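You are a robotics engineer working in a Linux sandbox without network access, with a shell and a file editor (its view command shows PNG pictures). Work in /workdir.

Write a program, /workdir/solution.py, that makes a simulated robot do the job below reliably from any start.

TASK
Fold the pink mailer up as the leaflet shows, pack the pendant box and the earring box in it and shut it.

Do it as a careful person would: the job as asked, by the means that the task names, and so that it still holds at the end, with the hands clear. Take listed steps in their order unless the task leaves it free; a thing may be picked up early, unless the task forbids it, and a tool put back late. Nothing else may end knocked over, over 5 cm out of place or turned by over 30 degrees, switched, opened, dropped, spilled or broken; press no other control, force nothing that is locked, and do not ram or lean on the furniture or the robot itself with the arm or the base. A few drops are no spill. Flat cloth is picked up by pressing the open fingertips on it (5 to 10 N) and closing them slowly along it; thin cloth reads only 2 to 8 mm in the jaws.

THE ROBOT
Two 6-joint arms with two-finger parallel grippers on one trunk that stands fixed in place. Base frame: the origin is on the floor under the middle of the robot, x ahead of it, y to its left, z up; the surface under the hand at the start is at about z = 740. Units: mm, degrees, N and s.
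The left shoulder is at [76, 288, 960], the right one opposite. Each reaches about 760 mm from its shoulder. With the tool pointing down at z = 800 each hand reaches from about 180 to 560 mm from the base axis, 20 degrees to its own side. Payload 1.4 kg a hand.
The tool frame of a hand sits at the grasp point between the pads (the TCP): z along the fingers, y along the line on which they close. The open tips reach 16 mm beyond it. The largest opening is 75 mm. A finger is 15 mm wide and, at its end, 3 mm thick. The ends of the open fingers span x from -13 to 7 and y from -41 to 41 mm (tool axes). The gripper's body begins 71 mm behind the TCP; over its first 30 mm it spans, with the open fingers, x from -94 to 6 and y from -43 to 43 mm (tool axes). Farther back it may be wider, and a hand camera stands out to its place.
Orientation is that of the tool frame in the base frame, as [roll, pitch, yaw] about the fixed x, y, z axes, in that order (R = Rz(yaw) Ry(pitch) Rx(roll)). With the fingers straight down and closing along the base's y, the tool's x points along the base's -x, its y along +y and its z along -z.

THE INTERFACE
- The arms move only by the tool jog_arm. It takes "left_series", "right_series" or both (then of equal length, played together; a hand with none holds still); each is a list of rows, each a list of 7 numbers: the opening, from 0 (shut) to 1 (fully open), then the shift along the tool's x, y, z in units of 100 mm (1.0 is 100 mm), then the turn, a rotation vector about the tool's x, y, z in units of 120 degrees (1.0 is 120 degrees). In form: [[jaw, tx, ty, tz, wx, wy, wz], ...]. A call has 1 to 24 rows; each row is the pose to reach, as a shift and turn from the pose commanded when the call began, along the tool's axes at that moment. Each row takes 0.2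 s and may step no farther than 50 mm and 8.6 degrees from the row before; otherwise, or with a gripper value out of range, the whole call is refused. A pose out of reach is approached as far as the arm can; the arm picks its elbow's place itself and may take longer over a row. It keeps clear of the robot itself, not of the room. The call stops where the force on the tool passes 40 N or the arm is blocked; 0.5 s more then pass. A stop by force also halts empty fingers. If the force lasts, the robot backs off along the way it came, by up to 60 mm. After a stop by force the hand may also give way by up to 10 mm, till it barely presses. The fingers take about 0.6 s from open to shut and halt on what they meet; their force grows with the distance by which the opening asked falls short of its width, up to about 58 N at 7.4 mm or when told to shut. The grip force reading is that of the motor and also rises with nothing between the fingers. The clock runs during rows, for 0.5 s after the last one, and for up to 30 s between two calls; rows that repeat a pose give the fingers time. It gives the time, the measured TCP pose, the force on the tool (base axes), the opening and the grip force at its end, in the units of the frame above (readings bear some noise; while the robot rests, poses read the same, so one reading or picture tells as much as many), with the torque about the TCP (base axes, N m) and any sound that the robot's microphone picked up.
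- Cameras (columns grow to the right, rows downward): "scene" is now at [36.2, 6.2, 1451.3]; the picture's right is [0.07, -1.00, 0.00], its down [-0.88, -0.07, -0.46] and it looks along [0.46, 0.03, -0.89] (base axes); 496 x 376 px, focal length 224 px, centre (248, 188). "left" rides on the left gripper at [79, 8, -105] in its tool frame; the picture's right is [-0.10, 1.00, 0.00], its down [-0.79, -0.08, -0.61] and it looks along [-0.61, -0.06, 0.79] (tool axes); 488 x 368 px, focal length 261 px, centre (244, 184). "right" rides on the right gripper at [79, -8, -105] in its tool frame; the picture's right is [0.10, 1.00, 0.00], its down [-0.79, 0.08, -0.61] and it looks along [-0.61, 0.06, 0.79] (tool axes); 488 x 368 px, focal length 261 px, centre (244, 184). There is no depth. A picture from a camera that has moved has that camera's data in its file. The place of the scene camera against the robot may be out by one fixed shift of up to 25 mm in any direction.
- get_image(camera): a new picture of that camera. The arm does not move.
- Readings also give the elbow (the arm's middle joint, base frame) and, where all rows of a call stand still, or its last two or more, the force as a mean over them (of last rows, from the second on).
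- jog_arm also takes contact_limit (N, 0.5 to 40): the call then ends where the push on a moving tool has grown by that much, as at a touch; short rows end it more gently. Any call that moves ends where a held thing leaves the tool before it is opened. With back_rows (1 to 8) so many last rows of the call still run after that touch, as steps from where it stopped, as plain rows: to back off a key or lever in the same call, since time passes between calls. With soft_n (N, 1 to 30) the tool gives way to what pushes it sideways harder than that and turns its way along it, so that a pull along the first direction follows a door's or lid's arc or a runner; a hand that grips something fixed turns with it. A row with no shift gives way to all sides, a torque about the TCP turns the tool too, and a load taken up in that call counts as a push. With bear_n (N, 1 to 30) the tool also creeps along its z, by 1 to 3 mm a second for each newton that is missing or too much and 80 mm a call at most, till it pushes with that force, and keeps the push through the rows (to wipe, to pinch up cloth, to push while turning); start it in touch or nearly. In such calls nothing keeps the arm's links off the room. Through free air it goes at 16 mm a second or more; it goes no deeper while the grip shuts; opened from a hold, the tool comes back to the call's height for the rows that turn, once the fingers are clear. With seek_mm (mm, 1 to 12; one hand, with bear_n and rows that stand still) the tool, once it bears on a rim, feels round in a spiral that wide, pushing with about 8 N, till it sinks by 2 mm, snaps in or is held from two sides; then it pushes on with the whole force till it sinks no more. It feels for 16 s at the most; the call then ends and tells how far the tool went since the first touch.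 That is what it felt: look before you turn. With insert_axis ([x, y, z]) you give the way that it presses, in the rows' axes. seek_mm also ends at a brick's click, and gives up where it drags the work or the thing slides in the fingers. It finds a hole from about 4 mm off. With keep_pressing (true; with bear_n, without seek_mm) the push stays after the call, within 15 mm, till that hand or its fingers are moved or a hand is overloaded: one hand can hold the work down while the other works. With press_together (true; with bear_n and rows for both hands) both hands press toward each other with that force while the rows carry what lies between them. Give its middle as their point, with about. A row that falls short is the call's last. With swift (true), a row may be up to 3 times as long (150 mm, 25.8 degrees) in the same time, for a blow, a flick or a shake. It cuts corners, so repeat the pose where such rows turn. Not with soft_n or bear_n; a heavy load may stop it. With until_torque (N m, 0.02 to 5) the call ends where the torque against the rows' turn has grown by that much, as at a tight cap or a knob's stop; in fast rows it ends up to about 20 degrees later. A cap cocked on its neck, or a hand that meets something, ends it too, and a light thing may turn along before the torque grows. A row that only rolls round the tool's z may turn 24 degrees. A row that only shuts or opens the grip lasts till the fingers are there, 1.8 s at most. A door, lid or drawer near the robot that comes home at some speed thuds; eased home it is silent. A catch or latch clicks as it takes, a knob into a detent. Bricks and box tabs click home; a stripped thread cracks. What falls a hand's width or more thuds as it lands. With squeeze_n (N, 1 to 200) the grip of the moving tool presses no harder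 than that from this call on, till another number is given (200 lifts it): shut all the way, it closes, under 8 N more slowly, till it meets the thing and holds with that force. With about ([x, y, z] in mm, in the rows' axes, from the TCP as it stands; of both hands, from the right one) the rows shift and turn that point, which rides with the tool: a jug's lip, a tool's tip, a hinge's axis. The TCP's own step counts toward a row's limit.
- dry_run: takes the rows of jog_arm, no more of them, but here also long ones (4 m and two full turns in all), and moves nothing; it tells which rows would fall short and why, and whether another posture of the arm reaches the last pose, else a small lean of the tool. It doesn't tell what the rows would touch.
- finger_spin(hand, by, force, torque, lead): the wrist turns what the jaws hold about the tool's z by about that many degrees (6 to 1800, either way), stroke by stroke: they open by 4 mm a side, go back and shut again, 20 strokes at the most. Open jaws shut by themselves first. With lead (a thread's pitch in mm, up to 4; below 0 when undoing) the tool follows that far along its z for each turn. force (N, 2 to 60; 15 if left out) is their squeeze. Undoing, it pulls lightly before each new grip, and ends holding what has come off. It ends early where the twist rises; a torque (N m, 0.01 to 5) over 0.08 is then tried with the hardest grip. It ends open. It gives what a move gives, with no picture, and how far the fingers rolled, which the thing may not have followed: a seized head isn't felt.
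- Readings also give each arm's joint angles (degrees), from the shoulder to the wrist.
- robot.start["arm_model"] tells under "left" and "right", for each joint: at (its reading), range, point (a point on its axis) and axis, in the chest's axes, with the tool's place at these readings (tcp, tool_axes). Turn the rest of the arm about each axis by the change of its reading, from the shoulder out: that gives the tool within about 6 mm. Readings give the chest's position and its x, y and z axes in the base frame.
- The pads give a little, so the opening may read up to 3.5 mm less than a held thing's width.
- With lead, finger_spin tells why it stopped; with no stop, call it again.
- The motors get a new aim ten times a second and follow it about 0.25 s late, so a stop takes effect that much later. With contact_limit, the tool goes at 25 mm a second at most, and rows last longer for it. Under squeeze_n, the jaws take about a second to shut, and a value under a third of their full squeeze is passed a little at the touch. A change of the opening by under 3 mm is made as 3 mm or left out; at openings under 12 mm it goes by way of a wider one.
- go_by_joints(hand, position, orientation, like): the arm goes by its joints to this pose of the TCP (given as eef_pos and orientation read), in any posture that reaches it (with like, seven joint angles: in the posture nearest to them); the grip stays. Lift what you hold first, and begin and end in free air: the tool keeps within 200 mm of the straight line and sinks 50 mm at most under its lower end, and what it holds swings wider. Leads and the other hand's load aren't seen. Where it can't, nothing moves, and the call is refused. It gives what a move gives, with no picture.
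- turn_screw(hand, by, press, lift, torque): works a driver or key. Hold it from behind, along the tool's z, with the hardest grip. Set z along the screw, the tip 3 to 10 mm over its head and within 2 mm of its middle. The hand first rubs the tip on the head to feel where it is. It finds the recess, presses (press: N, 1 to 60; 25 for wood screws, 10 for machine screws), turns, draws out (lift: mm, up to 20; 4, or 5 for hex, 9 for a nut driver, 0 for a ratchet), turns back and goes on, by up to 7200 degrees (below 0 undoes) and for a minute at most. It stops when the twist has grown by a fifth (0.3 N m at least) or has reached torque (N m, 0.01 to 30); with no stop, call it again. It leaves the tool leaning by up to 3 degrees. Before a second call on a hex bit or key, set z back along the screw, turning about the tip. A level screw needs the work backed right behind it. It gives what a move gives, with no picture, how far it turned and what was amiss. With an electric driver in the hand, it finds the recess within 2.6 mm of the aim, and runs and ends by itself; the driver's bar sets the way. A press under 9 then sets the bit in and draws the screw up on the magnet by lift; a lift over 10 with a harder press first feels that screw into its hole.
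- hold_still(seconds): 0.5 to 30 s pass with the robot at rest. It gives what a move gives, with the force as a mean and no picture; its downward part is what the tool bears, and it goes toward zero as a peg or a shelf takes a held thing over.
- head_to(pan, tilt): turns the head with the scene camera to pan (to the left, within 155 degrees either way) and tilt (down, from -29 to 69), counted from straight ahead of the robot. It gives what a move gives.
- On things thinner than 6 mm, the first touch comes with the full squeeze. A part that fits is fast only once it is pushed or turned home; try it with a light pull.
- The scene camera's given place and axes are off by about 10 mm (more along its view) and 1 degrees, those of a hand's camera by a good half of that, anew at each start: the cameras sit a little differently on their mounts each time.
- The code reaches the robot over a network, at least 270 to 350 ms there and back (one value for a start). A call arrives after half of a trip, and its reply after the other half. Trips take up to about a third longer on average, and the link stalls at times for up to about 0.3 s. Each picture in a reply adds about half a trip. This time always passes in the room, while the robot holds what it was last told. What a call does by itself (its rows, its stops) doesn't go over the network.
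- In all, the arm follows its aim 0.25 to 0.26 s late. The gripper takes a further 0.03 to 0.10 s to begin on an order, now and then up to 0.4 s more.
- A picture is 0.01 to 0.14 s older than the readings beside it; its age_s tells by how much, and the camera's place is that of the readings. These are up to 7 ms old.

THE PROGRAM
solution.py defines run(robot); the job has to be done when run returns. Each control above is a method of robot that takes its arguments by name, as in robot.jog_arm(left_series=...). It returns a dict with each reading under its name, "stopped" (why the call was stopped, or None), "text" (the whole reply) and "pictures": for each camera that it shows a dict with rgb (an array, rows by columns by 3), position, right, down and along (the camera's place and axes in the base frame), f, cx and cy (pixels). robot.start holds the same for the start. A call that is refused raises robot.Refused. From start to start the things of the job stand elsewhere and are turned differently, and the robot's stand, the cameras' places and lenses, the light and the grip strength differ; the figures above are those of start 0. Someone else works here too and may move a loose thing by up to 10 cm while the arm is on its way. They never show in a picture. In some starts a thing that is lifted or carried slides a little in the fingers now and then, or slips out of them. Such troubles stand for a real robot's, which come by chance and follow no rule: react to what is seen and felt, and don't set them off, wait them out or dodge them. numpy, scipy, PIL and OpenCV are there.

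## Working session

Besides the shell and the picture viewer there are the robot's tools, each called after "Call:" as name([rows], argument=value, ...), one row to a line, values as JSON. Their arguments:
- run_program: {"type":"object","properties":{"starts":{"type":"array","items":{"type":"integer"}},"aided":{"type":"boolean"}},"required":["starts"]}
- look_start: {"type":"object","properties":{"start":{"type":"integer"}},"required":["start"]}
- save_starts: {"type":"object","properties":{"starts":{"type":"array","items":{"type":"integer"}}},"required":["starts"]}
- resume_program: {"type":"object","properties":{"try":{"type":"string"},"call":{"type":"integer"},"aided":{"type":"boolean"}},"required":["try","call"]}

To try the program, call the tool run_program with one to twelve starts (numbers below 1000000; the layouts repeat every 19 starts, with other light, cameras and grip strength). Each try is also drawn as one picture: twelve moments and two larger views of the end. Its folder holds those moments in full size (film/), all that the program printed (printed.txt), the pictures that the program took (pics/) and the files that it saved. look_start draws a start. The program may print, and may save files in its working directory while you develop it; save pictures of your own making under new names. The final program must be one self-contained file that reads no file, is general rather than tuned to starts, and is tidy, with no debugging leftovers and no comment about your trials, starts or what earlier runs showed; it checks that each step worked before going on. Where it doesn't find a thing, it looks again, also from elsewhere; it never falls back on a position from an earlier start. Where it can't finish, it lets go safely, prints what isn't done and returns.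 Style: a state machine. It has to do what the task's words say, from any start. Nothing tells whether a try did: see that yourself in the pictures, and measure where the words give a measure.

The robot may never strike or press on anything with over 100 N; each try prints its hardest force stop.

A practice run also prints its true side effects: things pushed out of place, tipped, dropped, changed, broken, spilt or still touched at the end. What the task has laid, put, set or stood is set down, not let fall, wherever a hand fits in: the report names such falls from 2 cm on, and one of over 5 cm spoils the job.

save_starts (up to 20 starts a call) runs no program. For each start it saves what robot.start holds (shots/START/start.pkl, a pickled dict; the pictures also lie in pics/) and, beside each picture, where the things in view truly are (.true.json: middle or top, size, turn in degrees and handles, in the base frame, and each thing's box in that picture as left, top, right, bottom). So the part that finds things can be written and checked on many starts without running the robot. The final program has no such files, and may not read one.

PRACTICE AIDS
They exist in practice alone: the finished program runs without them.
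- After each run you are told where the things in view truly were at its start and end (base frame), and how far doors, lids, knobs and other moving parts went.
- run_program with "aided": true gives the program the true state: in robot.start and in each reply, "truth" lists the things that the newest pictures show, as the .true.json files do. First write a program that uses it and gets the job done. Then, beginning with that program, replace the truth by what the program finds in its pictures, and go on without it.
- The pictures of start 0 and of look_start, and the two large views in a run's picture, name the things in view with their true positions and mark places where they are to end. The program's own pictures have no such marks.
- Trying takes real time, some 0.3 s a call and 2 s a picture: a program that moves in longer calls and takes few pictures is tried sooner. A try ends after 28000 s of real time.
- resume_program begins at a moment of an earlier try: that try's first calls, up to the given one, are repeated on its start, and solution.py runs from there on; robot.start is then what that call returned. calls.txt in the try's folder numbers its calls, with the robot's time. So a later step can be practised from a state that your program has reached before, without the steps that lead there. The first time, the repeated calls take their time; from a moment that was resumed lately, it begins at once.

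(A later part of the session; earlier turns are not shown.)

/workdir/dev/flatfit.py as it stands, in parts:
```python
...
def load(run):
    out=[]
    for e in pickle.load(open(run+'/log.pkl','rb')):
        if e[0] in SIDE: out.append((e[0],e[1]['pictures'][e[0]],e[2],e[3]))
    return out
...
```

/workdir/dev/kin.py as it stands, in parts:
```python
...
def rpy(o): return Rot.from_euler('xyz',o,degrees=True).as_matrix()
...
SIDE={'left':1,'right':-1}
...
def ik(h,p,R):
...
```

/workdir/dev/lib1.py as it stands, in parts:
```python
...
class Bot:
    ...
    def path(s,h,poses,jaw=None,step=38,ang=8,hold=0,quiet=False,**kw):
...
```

```bash
cd /workdir && ls -la . dev runs | head -80 && cat dev/kin.py dev/lib1.py
```

```text
.:
total 40
drwxr-xr-x  8 agent agent 4096 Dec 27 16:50 .
drwxr-xr-x 22 root  root  4096 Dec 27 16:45 ..
drwxr-xr-x  2 agent agent 4096 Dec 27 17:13 dev
drwxr-xr-x  2 agent agent 4096 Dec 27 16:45 pics
drwxr-xr-x 12 agent agent 4096 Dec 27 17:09 runs
drwxr-xr-x 21 agent agent 4096 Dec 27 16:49 shots
-rw-r--r--  1 agent agent 7058 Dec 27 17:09 solution.py
drwxr-xr-x  3 agent agent 4096 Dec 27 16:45 start0
drwxr-xr-x  2 agent agent 4096 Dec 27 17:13 v

dev:
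total 60
drwxr-xr-x 2 agent agent 4096 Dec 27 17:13 .
drwxr-xr-x 8 agent agent 4096 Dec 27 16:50 ..
-rw-r--r-- 1 agent agent 1897 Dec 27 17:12 bundle.py
-rw-r--r-- 1 agent agent 1181 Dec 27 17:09 e1.py
-rw-r--r-- 1 agent agent 1866 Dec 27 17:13 err.py
-rw-r--r-- 1 agent agent 4534 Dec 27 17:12 flatfit.py
-rw-r--r-- 1 agent agent 2389 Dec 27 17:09 kin.py
-rwxr-xr-x 1 agent agent  221 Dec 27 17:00 last.sh
-rw-r--r-- 1 agent agent 1968 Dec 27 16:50 lib0.py
-rw-r--r-- 1 agent agent 3488 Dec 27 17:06 lib1.py
-rw-r--r-- 1 agent agent  642 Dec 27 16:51 mont.py
-rw-r--r-- 1 agent agent 1222 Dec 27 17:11 rect.py
lrwxrwxrwx 1 agent agent    7 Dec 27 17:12 runs -> ../runs
lrwxrwxrwx 1 agent agent    8 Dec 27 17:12 shots -> ../shots
-rw-r--r-- 1 agent agent  608 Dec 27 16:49 tab.py
-rw-r--r-- 1 agent agent  935 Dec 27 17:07 top.py
lrwxrwxrwx 1 agent agent    4 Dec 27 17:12 v -> ../v

runs:
total 48
drwxr-xr-x 12 agent agent 4096 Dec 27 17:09 .
drwxr-xr-x  8 agent agent 4096 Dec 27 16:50 ..
drwxr-xr-x  3 agent agent 4096 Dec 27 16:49 002_start1
drwxr-xr-x  4 agent agent 4096 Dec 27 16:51 003_start4
drwxr-xr-x  4 agent agent 4096 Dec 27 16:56 004_start4
drwxr-xr-x  4 agent agent 4096 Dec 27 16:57 005_start4
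drwxr-xr-x  4 agent agent 4096 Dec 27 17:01 006_start4
drwxr-xr-x  4 agent agent 4096 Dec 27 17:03 007_start4
drwxr-xr-x  4 agent agent 4096 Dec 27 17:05 008_start4
drwxr-xr-x  4 agent agent 4096 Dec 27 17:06 009_start4
drwxr-xr-x  4 agent agent 4096 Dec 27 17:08 010_start4
drwxr-xr-x  4 agent agent 4096 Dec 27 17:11 011_start4
import math
import numpy as np
from scipy.spatial.transform import Rotation as Rot
def rpy(o): return Rot.from_euler('xyz',o,degrees=True).as_matrix()
def rot(axis,deg):
    a=np.asarray(axis,float); a=a/np.linalg.norm(a); t=math.radians(deg)
    K=np.array([[0,-a[2],a[1]],[a[2],0,-a[0]],[-a[1],a[0],0]])
    return np.eye(3)+math.sin(t)*K+(1-math.cos(t))*K@K
EX,EY,EZ=np.eye(3)
DOWN=np.diag([-1.,1,-1])
def Rx(a): return rot(EX,a)
def Ry(a): return rot(EY,a)
def Rz(a): return rot(EZ,a)
SIDE={'left':1,'right':-1}
LO=np.array([-148,-88,2,-88,2,-118.]); HI=np.array([173,118,175,88,178,118.])
UPPER,FORE,FORE_OFF,LINK4=264.0,252.24,13.755,73.95
WRIST=np.array([-44.,0,-166.3])
def fk(h,q,full=False):
    s=SIDE[h]; az=math.radians(-s*q[0]); r=np.array([math.cos(az),math.sin(az),0]); n=np.cross(EZ,r)
    d=lambda a: r*math.sin(math.radians(a))+EZ*math.cos(math.radians(a))
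    sh=np.array([60,300.*s,960])+20*r; el=sh+UPPER*d(q[1]); j4=el+FORE*d(q[1]+q[2]-FORE_OFF)
    z=d(q[1]+q[2]+q[3]); w=j4+LINK4*z; er=np.cross(z,n)
    R=rot(er,s*(q[4]-90))@np.column_stack([-er,n,z])@Rz(-s*q[5])
    p=w-R@WRIST
    return (p,R,sh,el,j4,w,er) if full else (p,R)
def ik(h,p,R):
    s=SIDE[h]; w=p+R@WRIST-[60,300.*s,960]
    az=math.atan2(w[1],w[0]); r=np.array([math.cos(az),math.sin(az),0]); n=np.array([-r[1],r[0],0])
    tz=R[:,2]; z=tz-n*(tz@n); z=z/np.linalg.norm(z); er=np.cross(z,n)
    a5=math.degrees(math.atan2(np.cross(z,tz)@er,z@tz))
    M=(rot(er,a5)@np.column_stack([-er,n,z])).T@R
    q6=-s*math.degrees(math.atan2(M[1,0],M[0,0]))
    j=w-LINK4*z-20*r; a,b=j@r,j[2]; L=math.hypot(a,b)
    c=(L*L-UPPER**2-FORE**2)/(2*UPPER*FORE)
    if abs(c)>1: return None
    e=math.acos(c)
    q2=math.degrees(math.atan2(a,b)-math.atan2(FORE*math.sin(e),UPPER+FORE*c)); q3=math.degrees(e)+FORE_OFF
    q4=(math.degrees(math.atan2(z@r,z[2]))-q2-q3+180)%360-180
    return np.array([-s*math.degrees(az),q2,q3,q4,90+s*a5,q6])
def margin(h,p,R):
    q=ik(h,p,R)
    if q is None: return -99.
    return float(min((q-LO).min(),(HI-q).min(),q[2]-FORE_OFF-8))
def jac(h,q,point=None):
    p,R,sh,el,j4,w,er=fk(h,q,True); s=SIDE[h]
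    p=p if point is None else p+R@point
    az=math.radians(-s*q[0]); n=np.array([-math.sin(az),math.cos(az),0])
    ax=[-s*EZ,n,n,n,s*er,-s*R[:,2]]; at=[np.array([60,300.*s,0]),sh,el,j4,w,w]
    return np.array([np.r_[np.cross(a,p-c)/1000,a] for a,c in zip(ax,at)]).T
import pickle, time
np.set_printoptions(precision=1,suppress=True,linewidth=200)
TIP=np.array([-2.,0,16])
def rvec(R): return np.degrees(Rot.from_matrix(R).as_rotvec())
def interp(a,b,step=40,ang=8):
    rv=rvec(a[1].T@b[1]); 
    n=int(max(1,np.ceil(np.linalg.norm(b[0]-a[0])/step-1e-6),np.ceil(np.linalg.norm(rv)/ang-1e-6)))
    return [(a[0]+(b[0]-a[0])*k/n,a[1]@Rot.from_rotvec(np.radians(rv)*k/n).as_matrix()) for k in range(1,n+1)]
class Bot:
    """poses are of the finger tip"""
    def __init__(s,robot):
        s.r=robot; s.last=robot.start; s.log=[]; s.T={}
        s.cmd={h:s.meas(h) for h in SIDE}
        s.jaw={h:min(1,max(0,s.last[h+'_opening']/75)) for h in SIDE}
        s.note(robot.start); s.M=np.eye(3); s.c=np.zeros(3)
    def note(s,r):
        for t in r.get('truth') or []: s.T[t['name'].replace('pink mailer ','')]=t
    def frame(s):
        m=s.T['pink mailer']; s.M=Rz(m['yaw']+90); s.c=np.array([*m['centre'][:2],740.])
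    def W(s,p,R): return s.c+s.M@np.array(p,float), s.M@R
    def L(s,p): return s.M.T@(p-s.c)
    def meas(s,h):
        R=rpy(s.last[h+'_orientation']); return np.array(s.last[h+'_eef_pos'],float)+R@TIP,R
    def path(s,h,poses,jaw=None,step=38,ang=8,hold=0,quiet=False,**kw):
        if jaw is not None: s.jaw[h]=jaw
        W=[];a=s.cmd[h]
        for b in poses: W+=interp(a,b,step,ang); a=b
        for p,R in W:
            if margin(h,p-R@TIP,R)<0: raise RuntimeError(f'unreachable {h} {p} {ik(h,p-R@TIP,R)}')
        W+=[W[-1]]*hold
        while W:
            c,W=W[:24],W[24:]
            pa,Ra=s.cmd[h]; pa=pa-Ra@TIP
            rows=[[s.jaw[h],*(Ra.T@(q-Q@TIP-pa)/100),*(rvec(Ra.T@Q)/120)] for q,Q in c]
            s.last=s.r.jog_arm(**{h+'_series':[[float(x) for x in r] for r in rows]},**kw)
            s.cmd[h]=c[-1]; s.log.append(('jog',h,s.last,dict(s.cmd)))
            if s.last['stopped']:
                print('STOP',s.last['stopped']); s.cmd[h]=s.meas(h); break
            tx=[l for l in s.last['text'].split('\n') if l.split(':')[0] not in s.last and not l.startswith('stops so') and 'allow a turn' not in l]
            if tx: print('TEXT',tx)
            if 'short' in s.last['text']: raise RuntimeError('short')
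        m=s.meas(h)
        if not quiet: print(f"{s.last['time']:.0f}",h[0],'cmd',s.L(a[0]),'err',s.M.T@(m[0]-a[0]),'rot',s.M.T@rvec(m[1]@a[1].T),'F',s.M.T@s.last[h+'_ft_force'],'op',s.last[h+'_opening'])
        return s.last
    def fly(s,h,p,R,**kw):
        p,R=s.W(p,R); a=s.cmd[h]
        q0=ik(h,a[0]-a[1]@TIP,a[1]); q1=ik(h,p-R@TIP,R); n=int(np.abs(q1-q0).max()/5)+1
        P=[fk(h,q0+(q1-q0)*k/n) for k in range(1,n+1)]
        return s.path(h,[(x+Q@TIP,Q) for x,Q in P],step=45,**kw)
    def go(s,h,p,R=None,**kw):
        return s.path(h,[s.W(p,s.M.T@s.cmd[h][1] if R is None else R)],**kw)
    def pic(s,c,show=None):
        r=s.r.get_image(camera=c); s.log.append((c,r,s.last,dict(s.cmd))); s.note(r)
        if show is not None:
            now={t['name'].replace('pink mailer ',''):t for t in r.get('truth') or []}
            print('   truth',{k:t['now'] for k,t in now.items() if 'now' in t and (abs(t['now'])>.5 or k in show)},*[(s.L(np.array(t['centre'])),t['yaw'],t['tilt']) for k,t in now.items() if k=='pink mailer'])
        return r
    def save(s): pickle.dump(s.log,open('log.pkl','wb'))
def tool(cam,lean=0,az=0):
    """cam: azimuth of the camera side when upright; the wrist leans by lean toward azimuth az"""
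    return rot(Rz(az+90)@EX,lean)@Rz(cam-180)@DOWN
```

View /workdir/start0/pics/000_scene.png

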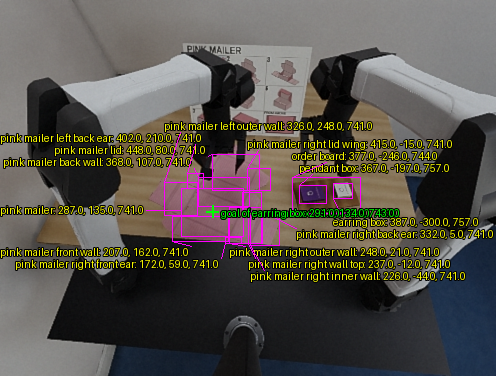

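```bash
cd /workdir && cat dev/flatfit.py dev/e1.py dev/bundle.py dev/err.py dev/last.sh dev/mont.py; ls v; ls runs/011_start4; cat shots/4/pics/*scene.true.json | head -60
```

```text
import pickle,numpy as np,cv2,sys
sys.path.insert(0,'dev')
from kin import *
from scipy.ndimage import map_coordinates, gaussian_filter1d
from scipy.optimize import least_squares
np.set_printoptions(precision=2,suppress=True,linewidth=200)
# half outline, counter-clockwise pieces (inside on the left when X right, Y up)
HALF=[[(281,0),(281,51),(279.3,59.4),(274.6,66.6),(267.4,71.3),(259,73),(223,73)],
 [(218,77.4),(203,132),(168,132),(154,122),(140,111),(129,100),(122,89),(119,77.4)],
 [(116,84.4),(115,109),(101,132),(60,132),(56,128),(56,84.4)],
 [(54,88),(54,151)],[(52,151),(50,220),(38,220)],[(18,220),(-18,220)],[(-38,220),(-50,220),(-52,151)],[(-54,151),(-54,88)],
 [(-56,84.4),(-56,128),(-60,132),(-101,132),(-115,109),(-116,84.4)],[(-117.5,84.4),(-117.5,10),(-110.4,7.1),(-107.5,0)],
 [(18,79),(18,83),(40,83),(40,79),(18,79)],[(-40,79),(-40,83),(-18,83),(-18,79),(-40,79)]]
def samples(H,step=3):
    P=[];N=[];I=[]
    for k,c in enumerate(H):
        c=np.array(c,float)
        for j,(a,b) in enumerate(zip(c[:-1],c[1:])):
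            L=np.linalg.norm(b-a); n=max(1,int((L-2)/step)); d=(b-a)/L
            for t in (np.arange(n)+.5)/n:
                for s in (1,-1):
                    P.append([*((a+(b-a)*t)*[1,s]),3]);N.append([d[1],-d[0]*s,0]);I.append((k,j,t))
    return np.array(P),np.array(N),np.array(I)
def cam(p): return np.array(p['position'],float),Rot.from_matrix(np.column_stack([p['right'],p['down'],p['along']])).as_matrix()
def proj(P,c,R,p):
    q=(P-c)@R; z=np.maximum(q[...,2:],1); return q[...,:2]/z*p['f']+[p['cx']-.5,p['cy']-.5]
def pink(rgb):
    f=cv2.GaussianBlur(rgb.astype('f4'),(0,0),.7)+4
    return (np.log(f[...,2]/f[...,1])>-.1)&(np.log(f[...,0]/f[...,1])>.15)&(f[...,0]>60)&(f[...,0]>f[...,2])
def measure(p,c,R,P,N,rng):
    rgb=p['rgb'].astype('f4'); u=proj(P,c,R,p); T=np.cross(N,[0,0,1]); t=proj(P+T*.1,c,R,p)-u; t/=np.linalg.norm(t,axis=1)[:,None]+1e-9
    n=np.c_[-t[:,1],t[:,0]]; n*=np.sign(np.sum(n*(proj(P+N*.1,c,R,p)-u),1))[:,None]
    s=np.arange(-rng-3,rng+3.01,.5); U=u[:,None]+n[:,None]*s[:,None]
    get=lambda im:cv2.remap(im,U[...,0].astype('f4'),U[...,1].astype('f4'),cv2.INTER_LINEAR,borderMode=cv2.BORDER_REPLICATE)
    B=get(rgb[...,2]); M=get(pink(p['rgb']).astype('f4'))
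    dark=cv2.morphologyEx((rgb.max(2)<70).astype('u1'),cv2.MORPH_OPEN,np.ones((7,7),'u1')); dark[:150]=0
    D=get(cv2.dilate(dark,np.ones((9,9),'u1')).astype('f4'))
    g=-gaussian_filter1d(B,1.5,axis=1,order=1); g/=np.roll(B,4,1)+10
    sc=g*(np.roll(M,4,1)>.5)*(D==0)*((U[...,0]>2)&(U[...,0]<485)&(U[...,1]>2)&(U[...,1]<365)); sc[:,:6]=0; sc[:,-6:]=0
    k=np.argmax(np.minimum(sc,.06+sc*.1)*(1-.5*np.abs(s)/rng),1); i=np.arange(len(k)); G=-gaussian_filter1d(B,1.5,axis=1,order=1)
    ok=sc[i,k]>.02
    for _ in range(3): k=np.clip(k+(G[i,np.minimum(k+1,len(s)-1)]>G[i,k]).astype(int)-(G[i,k-1]>G[i,k]),1,len(s)-2)
    a,b,c_=G[i,k-1],G[i,k],G[i,k+1]; d=s[k]+.25*np.clip((a-c_)/(a-2*b+c_-1e-9),-2,2)
    ok&=((P-c)@R[:,2]>30)
    return u+n*d[:,None],n,ok
def fit(p,c,R,P,N,ranges=(40,30,20,12,8,4,3,3)):
    c0,R0=c,R; x=np.zeros(6); piv=c0+R0[:,2]*130
    def pose(x):
        Q=Rot.from_rotvec(np.radians(x[3:])).as_matrix(); return piv+Q@(c0-piv)+x[:3],Q@R0
    for rng in ranges:
        m,n,ok=measure(p,*pose(x),P,N,rng)
        f=lambda x:np.r_[np.sum((proj(P[ok],*pose(x),p)-m[ok])*n[ok],1),x/[10,10,10,4,4,4]*rng/4]
        x=least_squares(f,x,loss='cauchy',f_scale=rng/6).x
    r=f(x)[:-6]
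    return *pose(x),m,n,ok,r
def load(run):
    out=[]
    for e in pickle.load(open(run+'/log.pkl','rb')):
        if e[0] in SIDE: out.append((e[0],e[1]['pictures'][e[0]],e[2],e[3]))
    return out
if __name__=='__main__':
    V=load('runs/011_start4'); C=np.array([424,-25,740.]);M=Rz(-15)
    P,N,I=samples(HALF); ims=[]; res=[]
    for h,p,last,cmd in V:
        c,R=cam(p); c=M.T@(c-C); R=M.T@R
        c1,R1,m,n,ok,r=fit(p,c,R,P,N); res.append((c1,R1))
        dR=np.degrees(Rot.from_matrix(R1@R.T).as_rotvec())
        tip=M.T@(np.array(last[h+'_eef_pos'])-C)
        print(h[0],ok.sum(),'med %.2f'%np.median(np.abs(r)),'rot',M@dR,'tcp',M@(c1+R1@R.T@(tip-c)-tip))
        im=p['rgb'].copy()
        for u,o in zip(proj(P,c1,R1,p),ok):
            if abs(u).max()<1000: cv2.circle(im,tuple(np.round(u).astype(int)),1,(0,255,0) if o else (0,0,255),-1)
        ims.append(cv2.resize(im,None,fx=.5,fy=.5,interpolation=cv2.INTER_AREA))
    pickle.dump(res,open('v/fit11.pkl','wb'))
    cv2.imwrite('v/a.png',np.vstack([np.hstack(ims[i:i+8]) for i in range(0,40,8)])[...,::-1])
def run(robot):
    b=Bot(robot); b.frame()
    try: exp(b)
    finally: b.save()
def exp(b):
    rng=np.random.default_rng(1)
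    park={'left':[380,420,980],'right':[380,-450,980]}
    for h in SIDE: b.fly(h,b.L(np.array(park[h])),b.M.T@DOWN,quiet=True)
    b.pic('scene')
    for h,s in SIDE.items():
        n=0
        fixed=[([0,-60*s,110],tool(90*s,30,-90*s)),([-60,30*s,90],tool(90*s,30,-90*s)),([110,0,110],tool(90*s,10,-90*s)),([230,0,110],tool(180,15,180)),([0,110*s,80],tool(90*s,30,-90*s))]
        while n<20:
            if fixed: p,R=fixed.pop(0)
            else:
                p=np.array([rng.uniform(-70,130),rng.uniform(-110,110),rng.uniform(25,130)]); R=tool(rng.uniform(0,360),rng.uniform(0,40),rng.uniform(0,360))
            P,Q=b.W(p,R)
            if margin(h,P-Q@TIP,Q)<5: continue
            pts=[P+Q@np.array(v) for v in ([81,0,-121],[-94,43,-87],[-94,-43,-87],[-44,0,-256],[0,60,-60],[0,-60,-60])]
            if min(x[0] for x in pts)<260 or min(x[2] for x in pts)<800 or max(x[0] for x in pts)>660: continue
            b.fly(h,p,R,jaw=[1,0,.5][n%3],hold=2,quiet=True); b.pic(h); n+=1
        b.fly(h,b.L(np.array(park[h])),b.M.T@DOWN,quiet=True)
from flatfit import *
V=load('runs/011_start4'); res=pickle.load(open('v/fit11.pkl','rb'))
P,N,I=samples(HALF); keys=sorted({(int(a),int(b)) for a,b,_ in I}); ki=np.array([keys.index((int(a),int(b))) for a,b,_ in I])
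off=np.zeros((len(keys),2))
def cur(): return P+N*(off[ki,0]*(1-I[:,2])+off[ki,1]*I[:,2])[:,None]
for it in range(8):
    Q=cur(); A=[[] for _ in keys]; tot=[]
    for i,(h,p,last,cmd) in enumerate(V):
        c,R,m,n,ok,r=fit(p,*res[i],Q,N,(4,3)); res[i]=(c,R); tot+=list(np.abs(r))
        sc=np.sum((proj(Q+N*.1,c,R,p)-proj(Q,c,R,p))*n,1)*10
        for j,rr in zip(np.where(ok)[0],r): A[ki[j]].append((I[j,2],-rr,sc[j]))
    for k,a in enumerate(A):
        if len(a)<5: continue
        t,r,s=np.array(a).T
        off[k]+=least_squares(lambda x:np.r_[(x[0]*(1-t)+x[1]*t)*s-r,(x[0]-x[1]+off[k,0]-off[k,1])*.7],[0,0],loss='cauchy',f_scale=.5).x
    print(np.median(tot))
for k,o,a in zip(keys,off,A): print(HALF[k[0]][k[1]],HALF[k[0]][k[1]+1],o,len(a))
pickle.dump((res,cur()),open('v/fit11b.pkl','wb'))
from rect import rect,grid
S=[];W=[]
for (h,p,last,cmd),(c,R) in zip(V,res):
    q=dict(p,position=c,right=R[:,0],down=R[:,1],along=R[:,2])
    dark=cv2.morphologyEx((p['rgb'].max(2)<75).astype('u1'),cv2.MORPH_OPEN,np.ones((7,7),'u1')); dark[:140]=0
    good=np.repeat((1-cv2.dilate(dark,np.ones((7,7),'u1')))[...,None],3,2).astype('f4'); good[:2]=0;good[-2:]=0;good[:,:2]=0;good[:,-2:]=0
    X,Y=np.meshgrid(np.arange(300,-135,-.25),np.arange(240,-240,-.25),indexing='ij')
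    w=rect(dict(q,rgb=good),np.zeros(3),np.eye(3),.25)[...,0].clip(0,1)*(c[2]/((X-c[0])**2+(Y-c[1])**2+c[2]**2)*100)**2
    im=rect(q,np.zeros(3),np.eye(3),.25)*w[...,None].astype('f4')
    S=im if not len(S) else S+im; W=w if not len(W) else W+w
im=(S/(W[...,None]+1e-12)).clip(0,255).astype('u1').copy(); cv2.imwrite('v/mosaic.png',im[...,::-1])
cv2.imwrite('v/a.png',grid(im,.25)[:,:1100,::-1])
from flatfit import *
V=load('runs/011_start4'); res,_=pickle.load(open('v/fit11b.pkl','rb')); C=np.array([424,-25,740.]);M=Rz(-15)
def RV(v): return Rot.from_rotvec(np.radians(v)).as_matrix()
def grav(h,q):
    p,R,sh,el,j4,w,er=fk(h,q,True); s=SIDE[h]; az=math.radians(-s*q[0]); n=np.array([-math.sin(az),math.cos(az),0])
    ax=[-s*EZ,n,n,n,s*er,-s*R[:,2]]; at=[sh,sh,el,j4,w,w]
    ms=[(1,1.3,(sh+el)/2),(2,.9,(el+j4)/2),(3,.45,(j4+w)/2),(4,.4,w+R[:,2]*30),(5,.55,w+R[:,2]*90+R[:,0]*10)]
    return np.array([sum(m*9.81*np.cross((c-at[j])/1000,-EZ)@ax[j] for k,m,c in ms if k>=j) for j in range(6)])
for H in SIDE:
    D=[]
    for (h,p,last,cmd),(c1,R1) in zip(V,res):
        if h!=H: continue
        t=np.array(last[h+'_eef_pos']);T=rpy(last[h+'_orientation']); c,R=cam(p)
        q=ik(h,t,T); qc=ik(h,cmd[h][0]-cmd[h][1]@[-2,0,16],cmd[h][1])
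        D.append((q,T.T@(c-t),T.T@R,M@c1+C,M@R1,grav(h,q),q-qc))
    mc=np.mean([d[1] for d in D],0); mR=Rot.from_matrix([d[2] for d in D]).mean().as_matrix(); print('mount spread',np.std([d[1] for d in D],0))
    def resid(x,use):
        out=[]
        for q,_,_,c1,R1,g,e in D:
            dq=x[0:6]+use[0]*x[12:18]*g+use[1]*x[18:24]*np.tanh(g/.05)
            t,T=fk(H,q+dq); t=RV(x[27:30]*use[2])@(t-C)+C+x[24:27]*use[2]
            T=RV(x[27:30]*use[2])@T
            c=t+T@(mc+x[6:9]); R=T@RV(x[9:12])@mR
            dR=np.degrees(Rot.from_matrix(R1@R.T).as_rotvec())
            out.append(np.r_[c1+R1@R.T@(t-c)-t,dR*3])
        return np.array(out)
    for use in ((0,0,0),(1,0,0),(1,0,1),(0,1,0),(1,1,0),(1,1,1)):
        r=least_squares(lambda x:np.r_[resid(x,use).ravel(),x*.03],np.zeros(30),loss='soft_l1'); x=r.x; E=resid(x,use)
        print(H,use,'rms',E.std(0)/[1,1,1,3,3,3],'\n   off',x[:6],'mount',x[6:12],'\n   flex',x[12:18],'lash',x[18:24],'base',x[24:])
    print(np.c_[E,[d[5] for d in D]])
#!/bin/bash
# usage: last.sh [sed range of pics] [cols] [scale]
cd /workdir; R=$(ls -d runs/* | sort -V | tail -1); echo $R
python3 dev/mont.py v/a.png ${2:-4} ${3:-1} $(ls $R/pics/*.png | sort -V | sed -n "${1:-4,15p}")
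import sys
from PIL import Image, ImageDraw
def mont(files,out,cols=3,scale=1.0):
    ims=[Image.open(f).convert('RGB') for f in files]
    w=int(max(i.width for i in ims)*scale);h=int(max(i.height for i in ims)*scale)
    W=Image.new('RGB',(w*min(cols,len(ims)),h*((len(ims)+cols-1)//cols)))
    for i,(m,f) in enumerate(zip(ims,files)):
        m=m.resize((int(m.width*scale),int(m.height*scale)),Image.LANCZOS)
        ImageDraw.Draw(m).text((3,3),f.split('/')[-1],fill=(255,255,0))
        W.paste(m,((i%cols)*w,(i//cols)*h))
    W.save(out)
if __name__=='__main__':
    mont(sys.argv[4:],sys.argv[1],int(sys.argv[2]),float(sys.argv[3]))
a.png
b.png
fit11.pkl
fit11b.pkl
mosaic.png
calls.txt
film
film.png
log.pkl
pics
printed.txt
solution.py
{"time_s": 0.0, "things": [{"name": "pink mailer", "centre": [424.0, -25.0, 741.0], "size": [176.0, 108.0, 3.0], "yaw": -105.0, "tilt": 0, "foot_top_z": [740.0, 743.0], "box": [190, 170, 249, 205]}, {"name": "pendant box", "centre": [517.0, -282.0, 757.0], "size": [52.0, 76.0, 18.0], "yaw": -56.0, "tilt": 0, "foot_top_z": [748.0, 766.0], "box": [277, 138, 304, 162]}, {"name": "pink mailer inside", "top": [428.0, -26.0, 743.0], "size": [132.0, 81.0], "yaw": -105.0}, {"name": "earring box", "centre": [430.0, -341.0, 757.0], "size": [48.0, 48.0, 18.0], "yaw": -56.0, "tilt": 0, "foot_top_z": [748.0, 766.0], "box": [304, 159, 325, 178]}, {"name": "pink mailer left inner wall", "centre": [472.0, 158.0, 741.0], "handles": [[478.0, 180.0, 741.0]], "moves": "turns", "axis": [0.97, -0.25, 0.0], "pivot": [464.0, 128.0, 741.0], "now": 0.0, "shut_open": [90.0, 0.0], "box": [149, 169, 175, 198]}, {"name": "pink mailer left front ear", "centre": [370.0, 101.0, 741.0], "handles": [[378.0, 118.0, 741.0]], "moves": "turns", "axis": [0.97, -0.25, 0.0], "pivot":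 [362.0, 79.0, 741.0], "now": -0.0, "shut_open": [90.0, 0.0], "box": [172, 200, 191, 219]}, {"name": "pink mailer left wall top", "centre": [463.0, 125.0, 741.0], "moves": "turns", "axis": [0.97, -0.25, 0.0], "pivot": [462.0, 121.0, 741.0], "now": 0.0, "shut_open": [90.0, 0.0], "box": [168, 170, 177, 198]}, {"name": "pink mailer left outer wall", "centre": [454.0, 91.0, 741.0], "moves": "turns", "axis": [0.97, -0.25, 0.0], "pivot": [446.0, 60.0, 741.0], "now": -0.0, "shut_open": [90.0, 0.0], "box": [170, 169, 196, 201]}, {"name": "order board", "centre": [476.0, -310.0, 744.0], "size": [110.0, 210.0, 8.0], "yaw": -56.0, "tilt": 0, "foot_top_z": [740.0, 748.0], "box": [268, 134, 335, 191]}, {"name": "pink mailer right inner wall", "centre": [376.0, -208.0, 741.0], "handles": [[370.0, -231.0, 741.0]], "moves": "turns", "axis": [-0.97, 0.25, 0.0], "pivot": [384.0, -178.0, 741.0], "now": 0.0, "shut_open": [90.0, 0.0], "box": [269, 177, 289, 206]}, {"name": "pink mailer right wall top", "centre": [384.0, -175.0, 741.0], "moves": "turns", "axis": [-0.97, 0.25, 0.0], "pivot": [385.0, -171.0, 741.0], "now": 0.0, "shut_open": [90.0, 0.0], "box": [267, 177, 270, 205]}, {"name": "pink mailer front wall", "centre": [341.0, -3.0, 741.0], "moves": "turns", "axis": [0.25, 0.97, 0.0], "pivot": [372.0, -11.0, 741.0], "now": 0.0, "shut_open": [90.0, 0.0], "box": [187, 200, 245, 224]}]}
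```

View /workdir/v/mosaic.png

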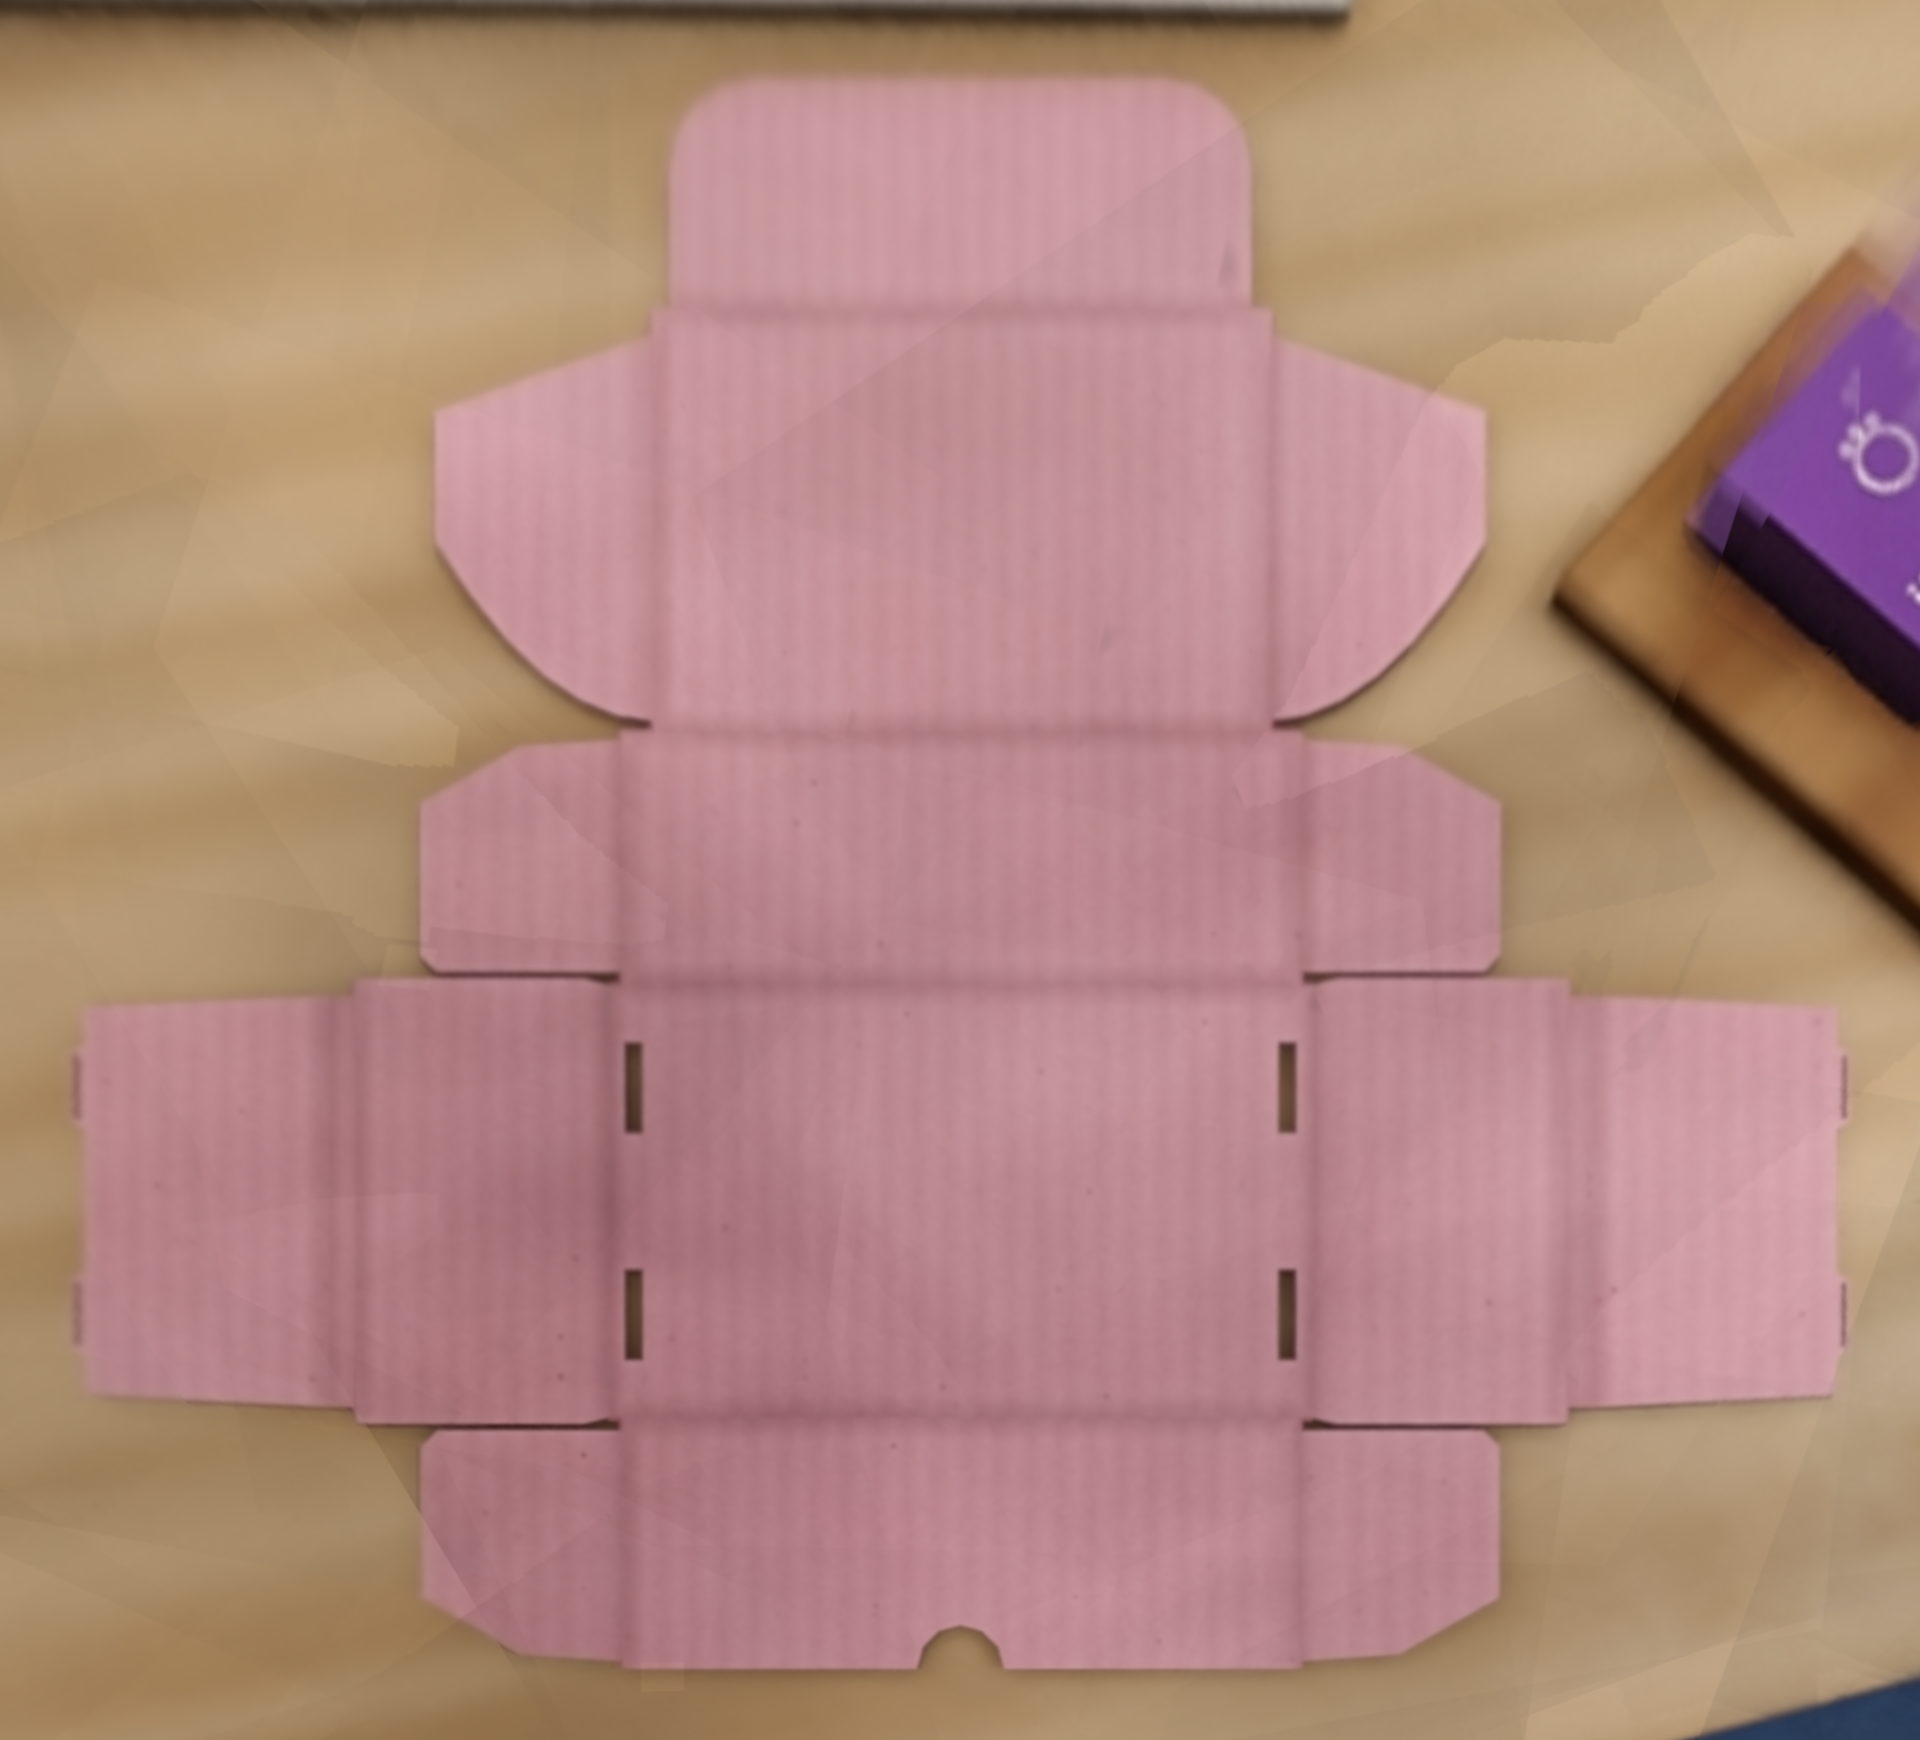

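```bash
cd /workdir && cat > dev/trk.py <<'E'
import pickle,sys,numpy as np
sys.path.insert(0,'dev')
from kin import *
np.set_printoptions(precision=2,suppress=True,linewidth=200)
L=pickle.load(open('runs/011_start4/log.pkl','rb'))
print(L[3][2]['text'][:1500])
for H in SIDE:
    prev=None;D=[]
    for e in L:
        if e[0]==H:
            last,cmd=e[2],e[3]
            q=ik(H,np.array(last[H+'_eef_pos']),rpy(last[H+'_orientation'])); qc=ik(H,cmd[H][0]-cmd[H][1]@[-2,0,16],cmd[H][1])
            if prev is not None: print(H[0],qc-prev,q-qc)
            prev=qc
E
python3 dev/trk.py
```

```text
time: 8.7
left_eef_pos: [430.6, 39.8, 815.2]
left_orientation: [-178.5, 4.8, 148.4]
left_ft_force: [-1.8, 1.0, -0.2]
left_mean force: [-4.37, 2.88, -0.45]
left_ft_torque: [0.0, 0.0, -0.01]
left_opening: 75.1
left_finger_force: 0.1
left_joint angles: [34.3, 53.1, 0.0, 64.5, 57.5, 88.7, 2.7]
left_elbow: [251.0, 169.9, 1118.8]
right_eef_pos: [377.9, -451.3, 995.7]
right_orientation: [-179.7, 0.3, 179.9]
right_ft_force: [-0.8, 0.0, -1.4]
right_mean force: [-0.96, 0.09, -0.54]
right_ft_torque: [0.02, 0.02, 0.02]
right_opening: 75.1
right_finger_force: 0.1
right_joint angles: [-22.6, 27.4, 0.0, 66.7, 85.4, 90.2, -22.6]
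right_elbow: [191.1, -354.0, 1194.1]
left joints allow a turn about the tool's z of: [120.0, -120.0]
chest position: [-0.1, 0.1, 960.0]
chest axes: [[1.0, 0.0, 0.0], [0.0, 1.0, 0.0], [0.0, 0.0, 1.0]]
head pan, tilt: [-10.0, 62.1]
l [  6.33  -9.77  23.72 -30.41 -24.68 107.24] [-0.08  0.62 -0.51  0.46  0.54 -0.13]
l [ -5.62 -20.55  35.82 -19.72  23.95  -8.26] [ 0.02  0.71 -0.23  0.14 -0.4   0.06]
l [ 13.15  43.93 -84.95  41.51   9.74 -98.64] [-0.12 -0.39  0.36 -0.33  0.06  0.16]
l [-17.15 -17.97  23.39   4.77 -16.91 -34.3 ] [ 0.38  0.55 -0.4  -0.25  0.23  0.51]
l [27.   10.97 -8.24  8.39 21.13  6.98] [ 0.03 -0.92  1.04 -0.28 -0.16 -0.15]
l [-35.48   8.6  -12.69  18.91 -30.07 126.93] [ 0.12 -0.29  0.79 -0.44  0.2  -0.08]
l [   6.02  -45.49   64.45  -52.21    5.97 -137.03] [-0.12  0.32 -0.24  0.31 -0.14  0.16]
l [  8.12  24.71 -23.98   7.46  15.68  36.54] [-0.24 -0.37  0.33 -0.19 -0.35 -0.32]
l [ 25.2   12.65 -31.37  29.85  28.14   3.43] [-0.16 -0.45  0.36 -0.35 -0.22 -0.3 ]
l [-27.27  -9.25  25.07  -8.21 -41.72  91.96] [ 0.28  0.4  -0.07 -0.04  0.34 -0.15]
l [  5.3   -0.52   1.45 -10.4    1.2  -36.34] [-0.04  0.38  0.04  0.08  0.    0.41]
l [-16.44  11.06 -28.69  23.84   6.59  39.18] [ 0.07 -0.79  1.27 -0.78 -0.12 -0.42]
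l [ 21.2  -13.78  19.88 -16.59  16.56 -72.21] [-0.21  0.77 -0.4   0.41 -0.15  0.39]
l [ 7.06  0.82  0.07 -3.63  0.72 15.  ] [-0.19 -0.11  0.09 -0.13 -0.17 -0.22]
l [-5.22  2.62 -3.99 14.86  0.35 36.19] [ 0.11 -0.61  0.75 -0.45 -0.22 -0.28]
l [-10.13   9.91 -14.04   8.34 -23.61 -17.33] [ 0.2  -0.64  0.5  -0.42  0.24  0.21]
l [  1.28  -1.92   1.15 -15.67  14.03  35.11] [-0.27  0.02  0.86 -0.51 -0.2  -0.4 ]
l [  13.29  -17.7    30.24  -12.51   -4.27 -184.44] [-0.16  0.14  0.44 -0.35  0.07  0.21]
l [-15.02  27.89 -37.15  29.21 -22.56 126.75] [ 0.18 -0.12 -0.21  0.21  0.3  -0.59]
r [-10.51 -10.85  14.83  28.18  10.01  48.06] [ 0.34  0.41 -0.19 -0.3  -0.07  0.06]
r [ 12.79  20.42 -35.6   26.99   8.7  -64.78] [-0.01 -0.64  0.64 -0.47 -0.2   0.36]
r [ -5.03 -38.88  55.98 -53.25  21.77 145.71] [ 0.21  0.19  0.13 -0.18 -0.31 -0.31]
r [  8.43   9.85 -15.06  15.33   4.35 -32.41] [ 0.06 -0.27  0.32 -0.35 -0.08  0.29]
r [  -6.92    1.85   -9.07   29.05  -19.28 -189.61] [ 0.13 -0.27  0.32 -0.57  0.22  0.25]
r [-22.92  12.12  -9.88  -0.47 -20.95 184.56] [ 0.06 -0.38  0.31 -0.14  0.44 -0.18]
r [ 23.48  -1.01 -10.75   1.13  19.94   2.31] [ 0.06 -0.06  1.   -0.55 -0.55  0.01]
r [-28.24  10.7    5.25 -12.9  -24.24  24.03] [ 0.08 -0.45  0.13  0.22  0.27 -0.56]
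r [ 19.35  -8.5    5.52  -8.67   2.48 -35.7 ] [ 0.06  0.38  0.26 -0.11 -0.3   0.37]
r [-1.95 -4.78  0.16  9.14 24.22 22.66] [ 0.15  0.25  0.18 -0.49 -0.31 -0.29]
r [  0.04 -14.71  16.22  -6.76  -9.56   4.2 ] [ 0.13  0.39 -0.37  0.34  0.3  -0.16]
r [ 11.98   4.51   8.88 -28.3    8.28 -54.36] [-0.09 -0.48  0.13 -0.12 -0.31  0.19]
r [   4.76   17.41  -41.7    32.08   -8.56 -134.1 ] [-0.08 -0.48  0.27 -0.26  0.34  0.35]
r [  2.93  12.47 -22.2   23.94   1.86  27.09] [-0.02 -1.11  1.62 -1.1  -0.05  0.03]
r [-20.38 -18.8   39.87 -37.84 -16.26 153.41] [ 0.05  0.57 -0.34  0.24 -0.08 -0.1 ]
r [   9.54   -9.94    8.98   16.95   14.9  -107.32] [-0.1   0.17  0.2  -0.51 -0.41  0.48]
r [  0.25  32.   -50.56  19.05  38.82  22.16] [-0.08 -0.94  1.36 -1.14 -0.16 -0.51]
r [  3.68 -31.77  45.39 -15.44 -46.89 -48.71] [-0.02  0.52 -0.4   0.23  0.35  0.13]
r [-16.11  27.32 -46.65  23.23  12.43  25.39] [ 0.16 -0.5   0.61 -0.38 -0.1  -0.41]
```

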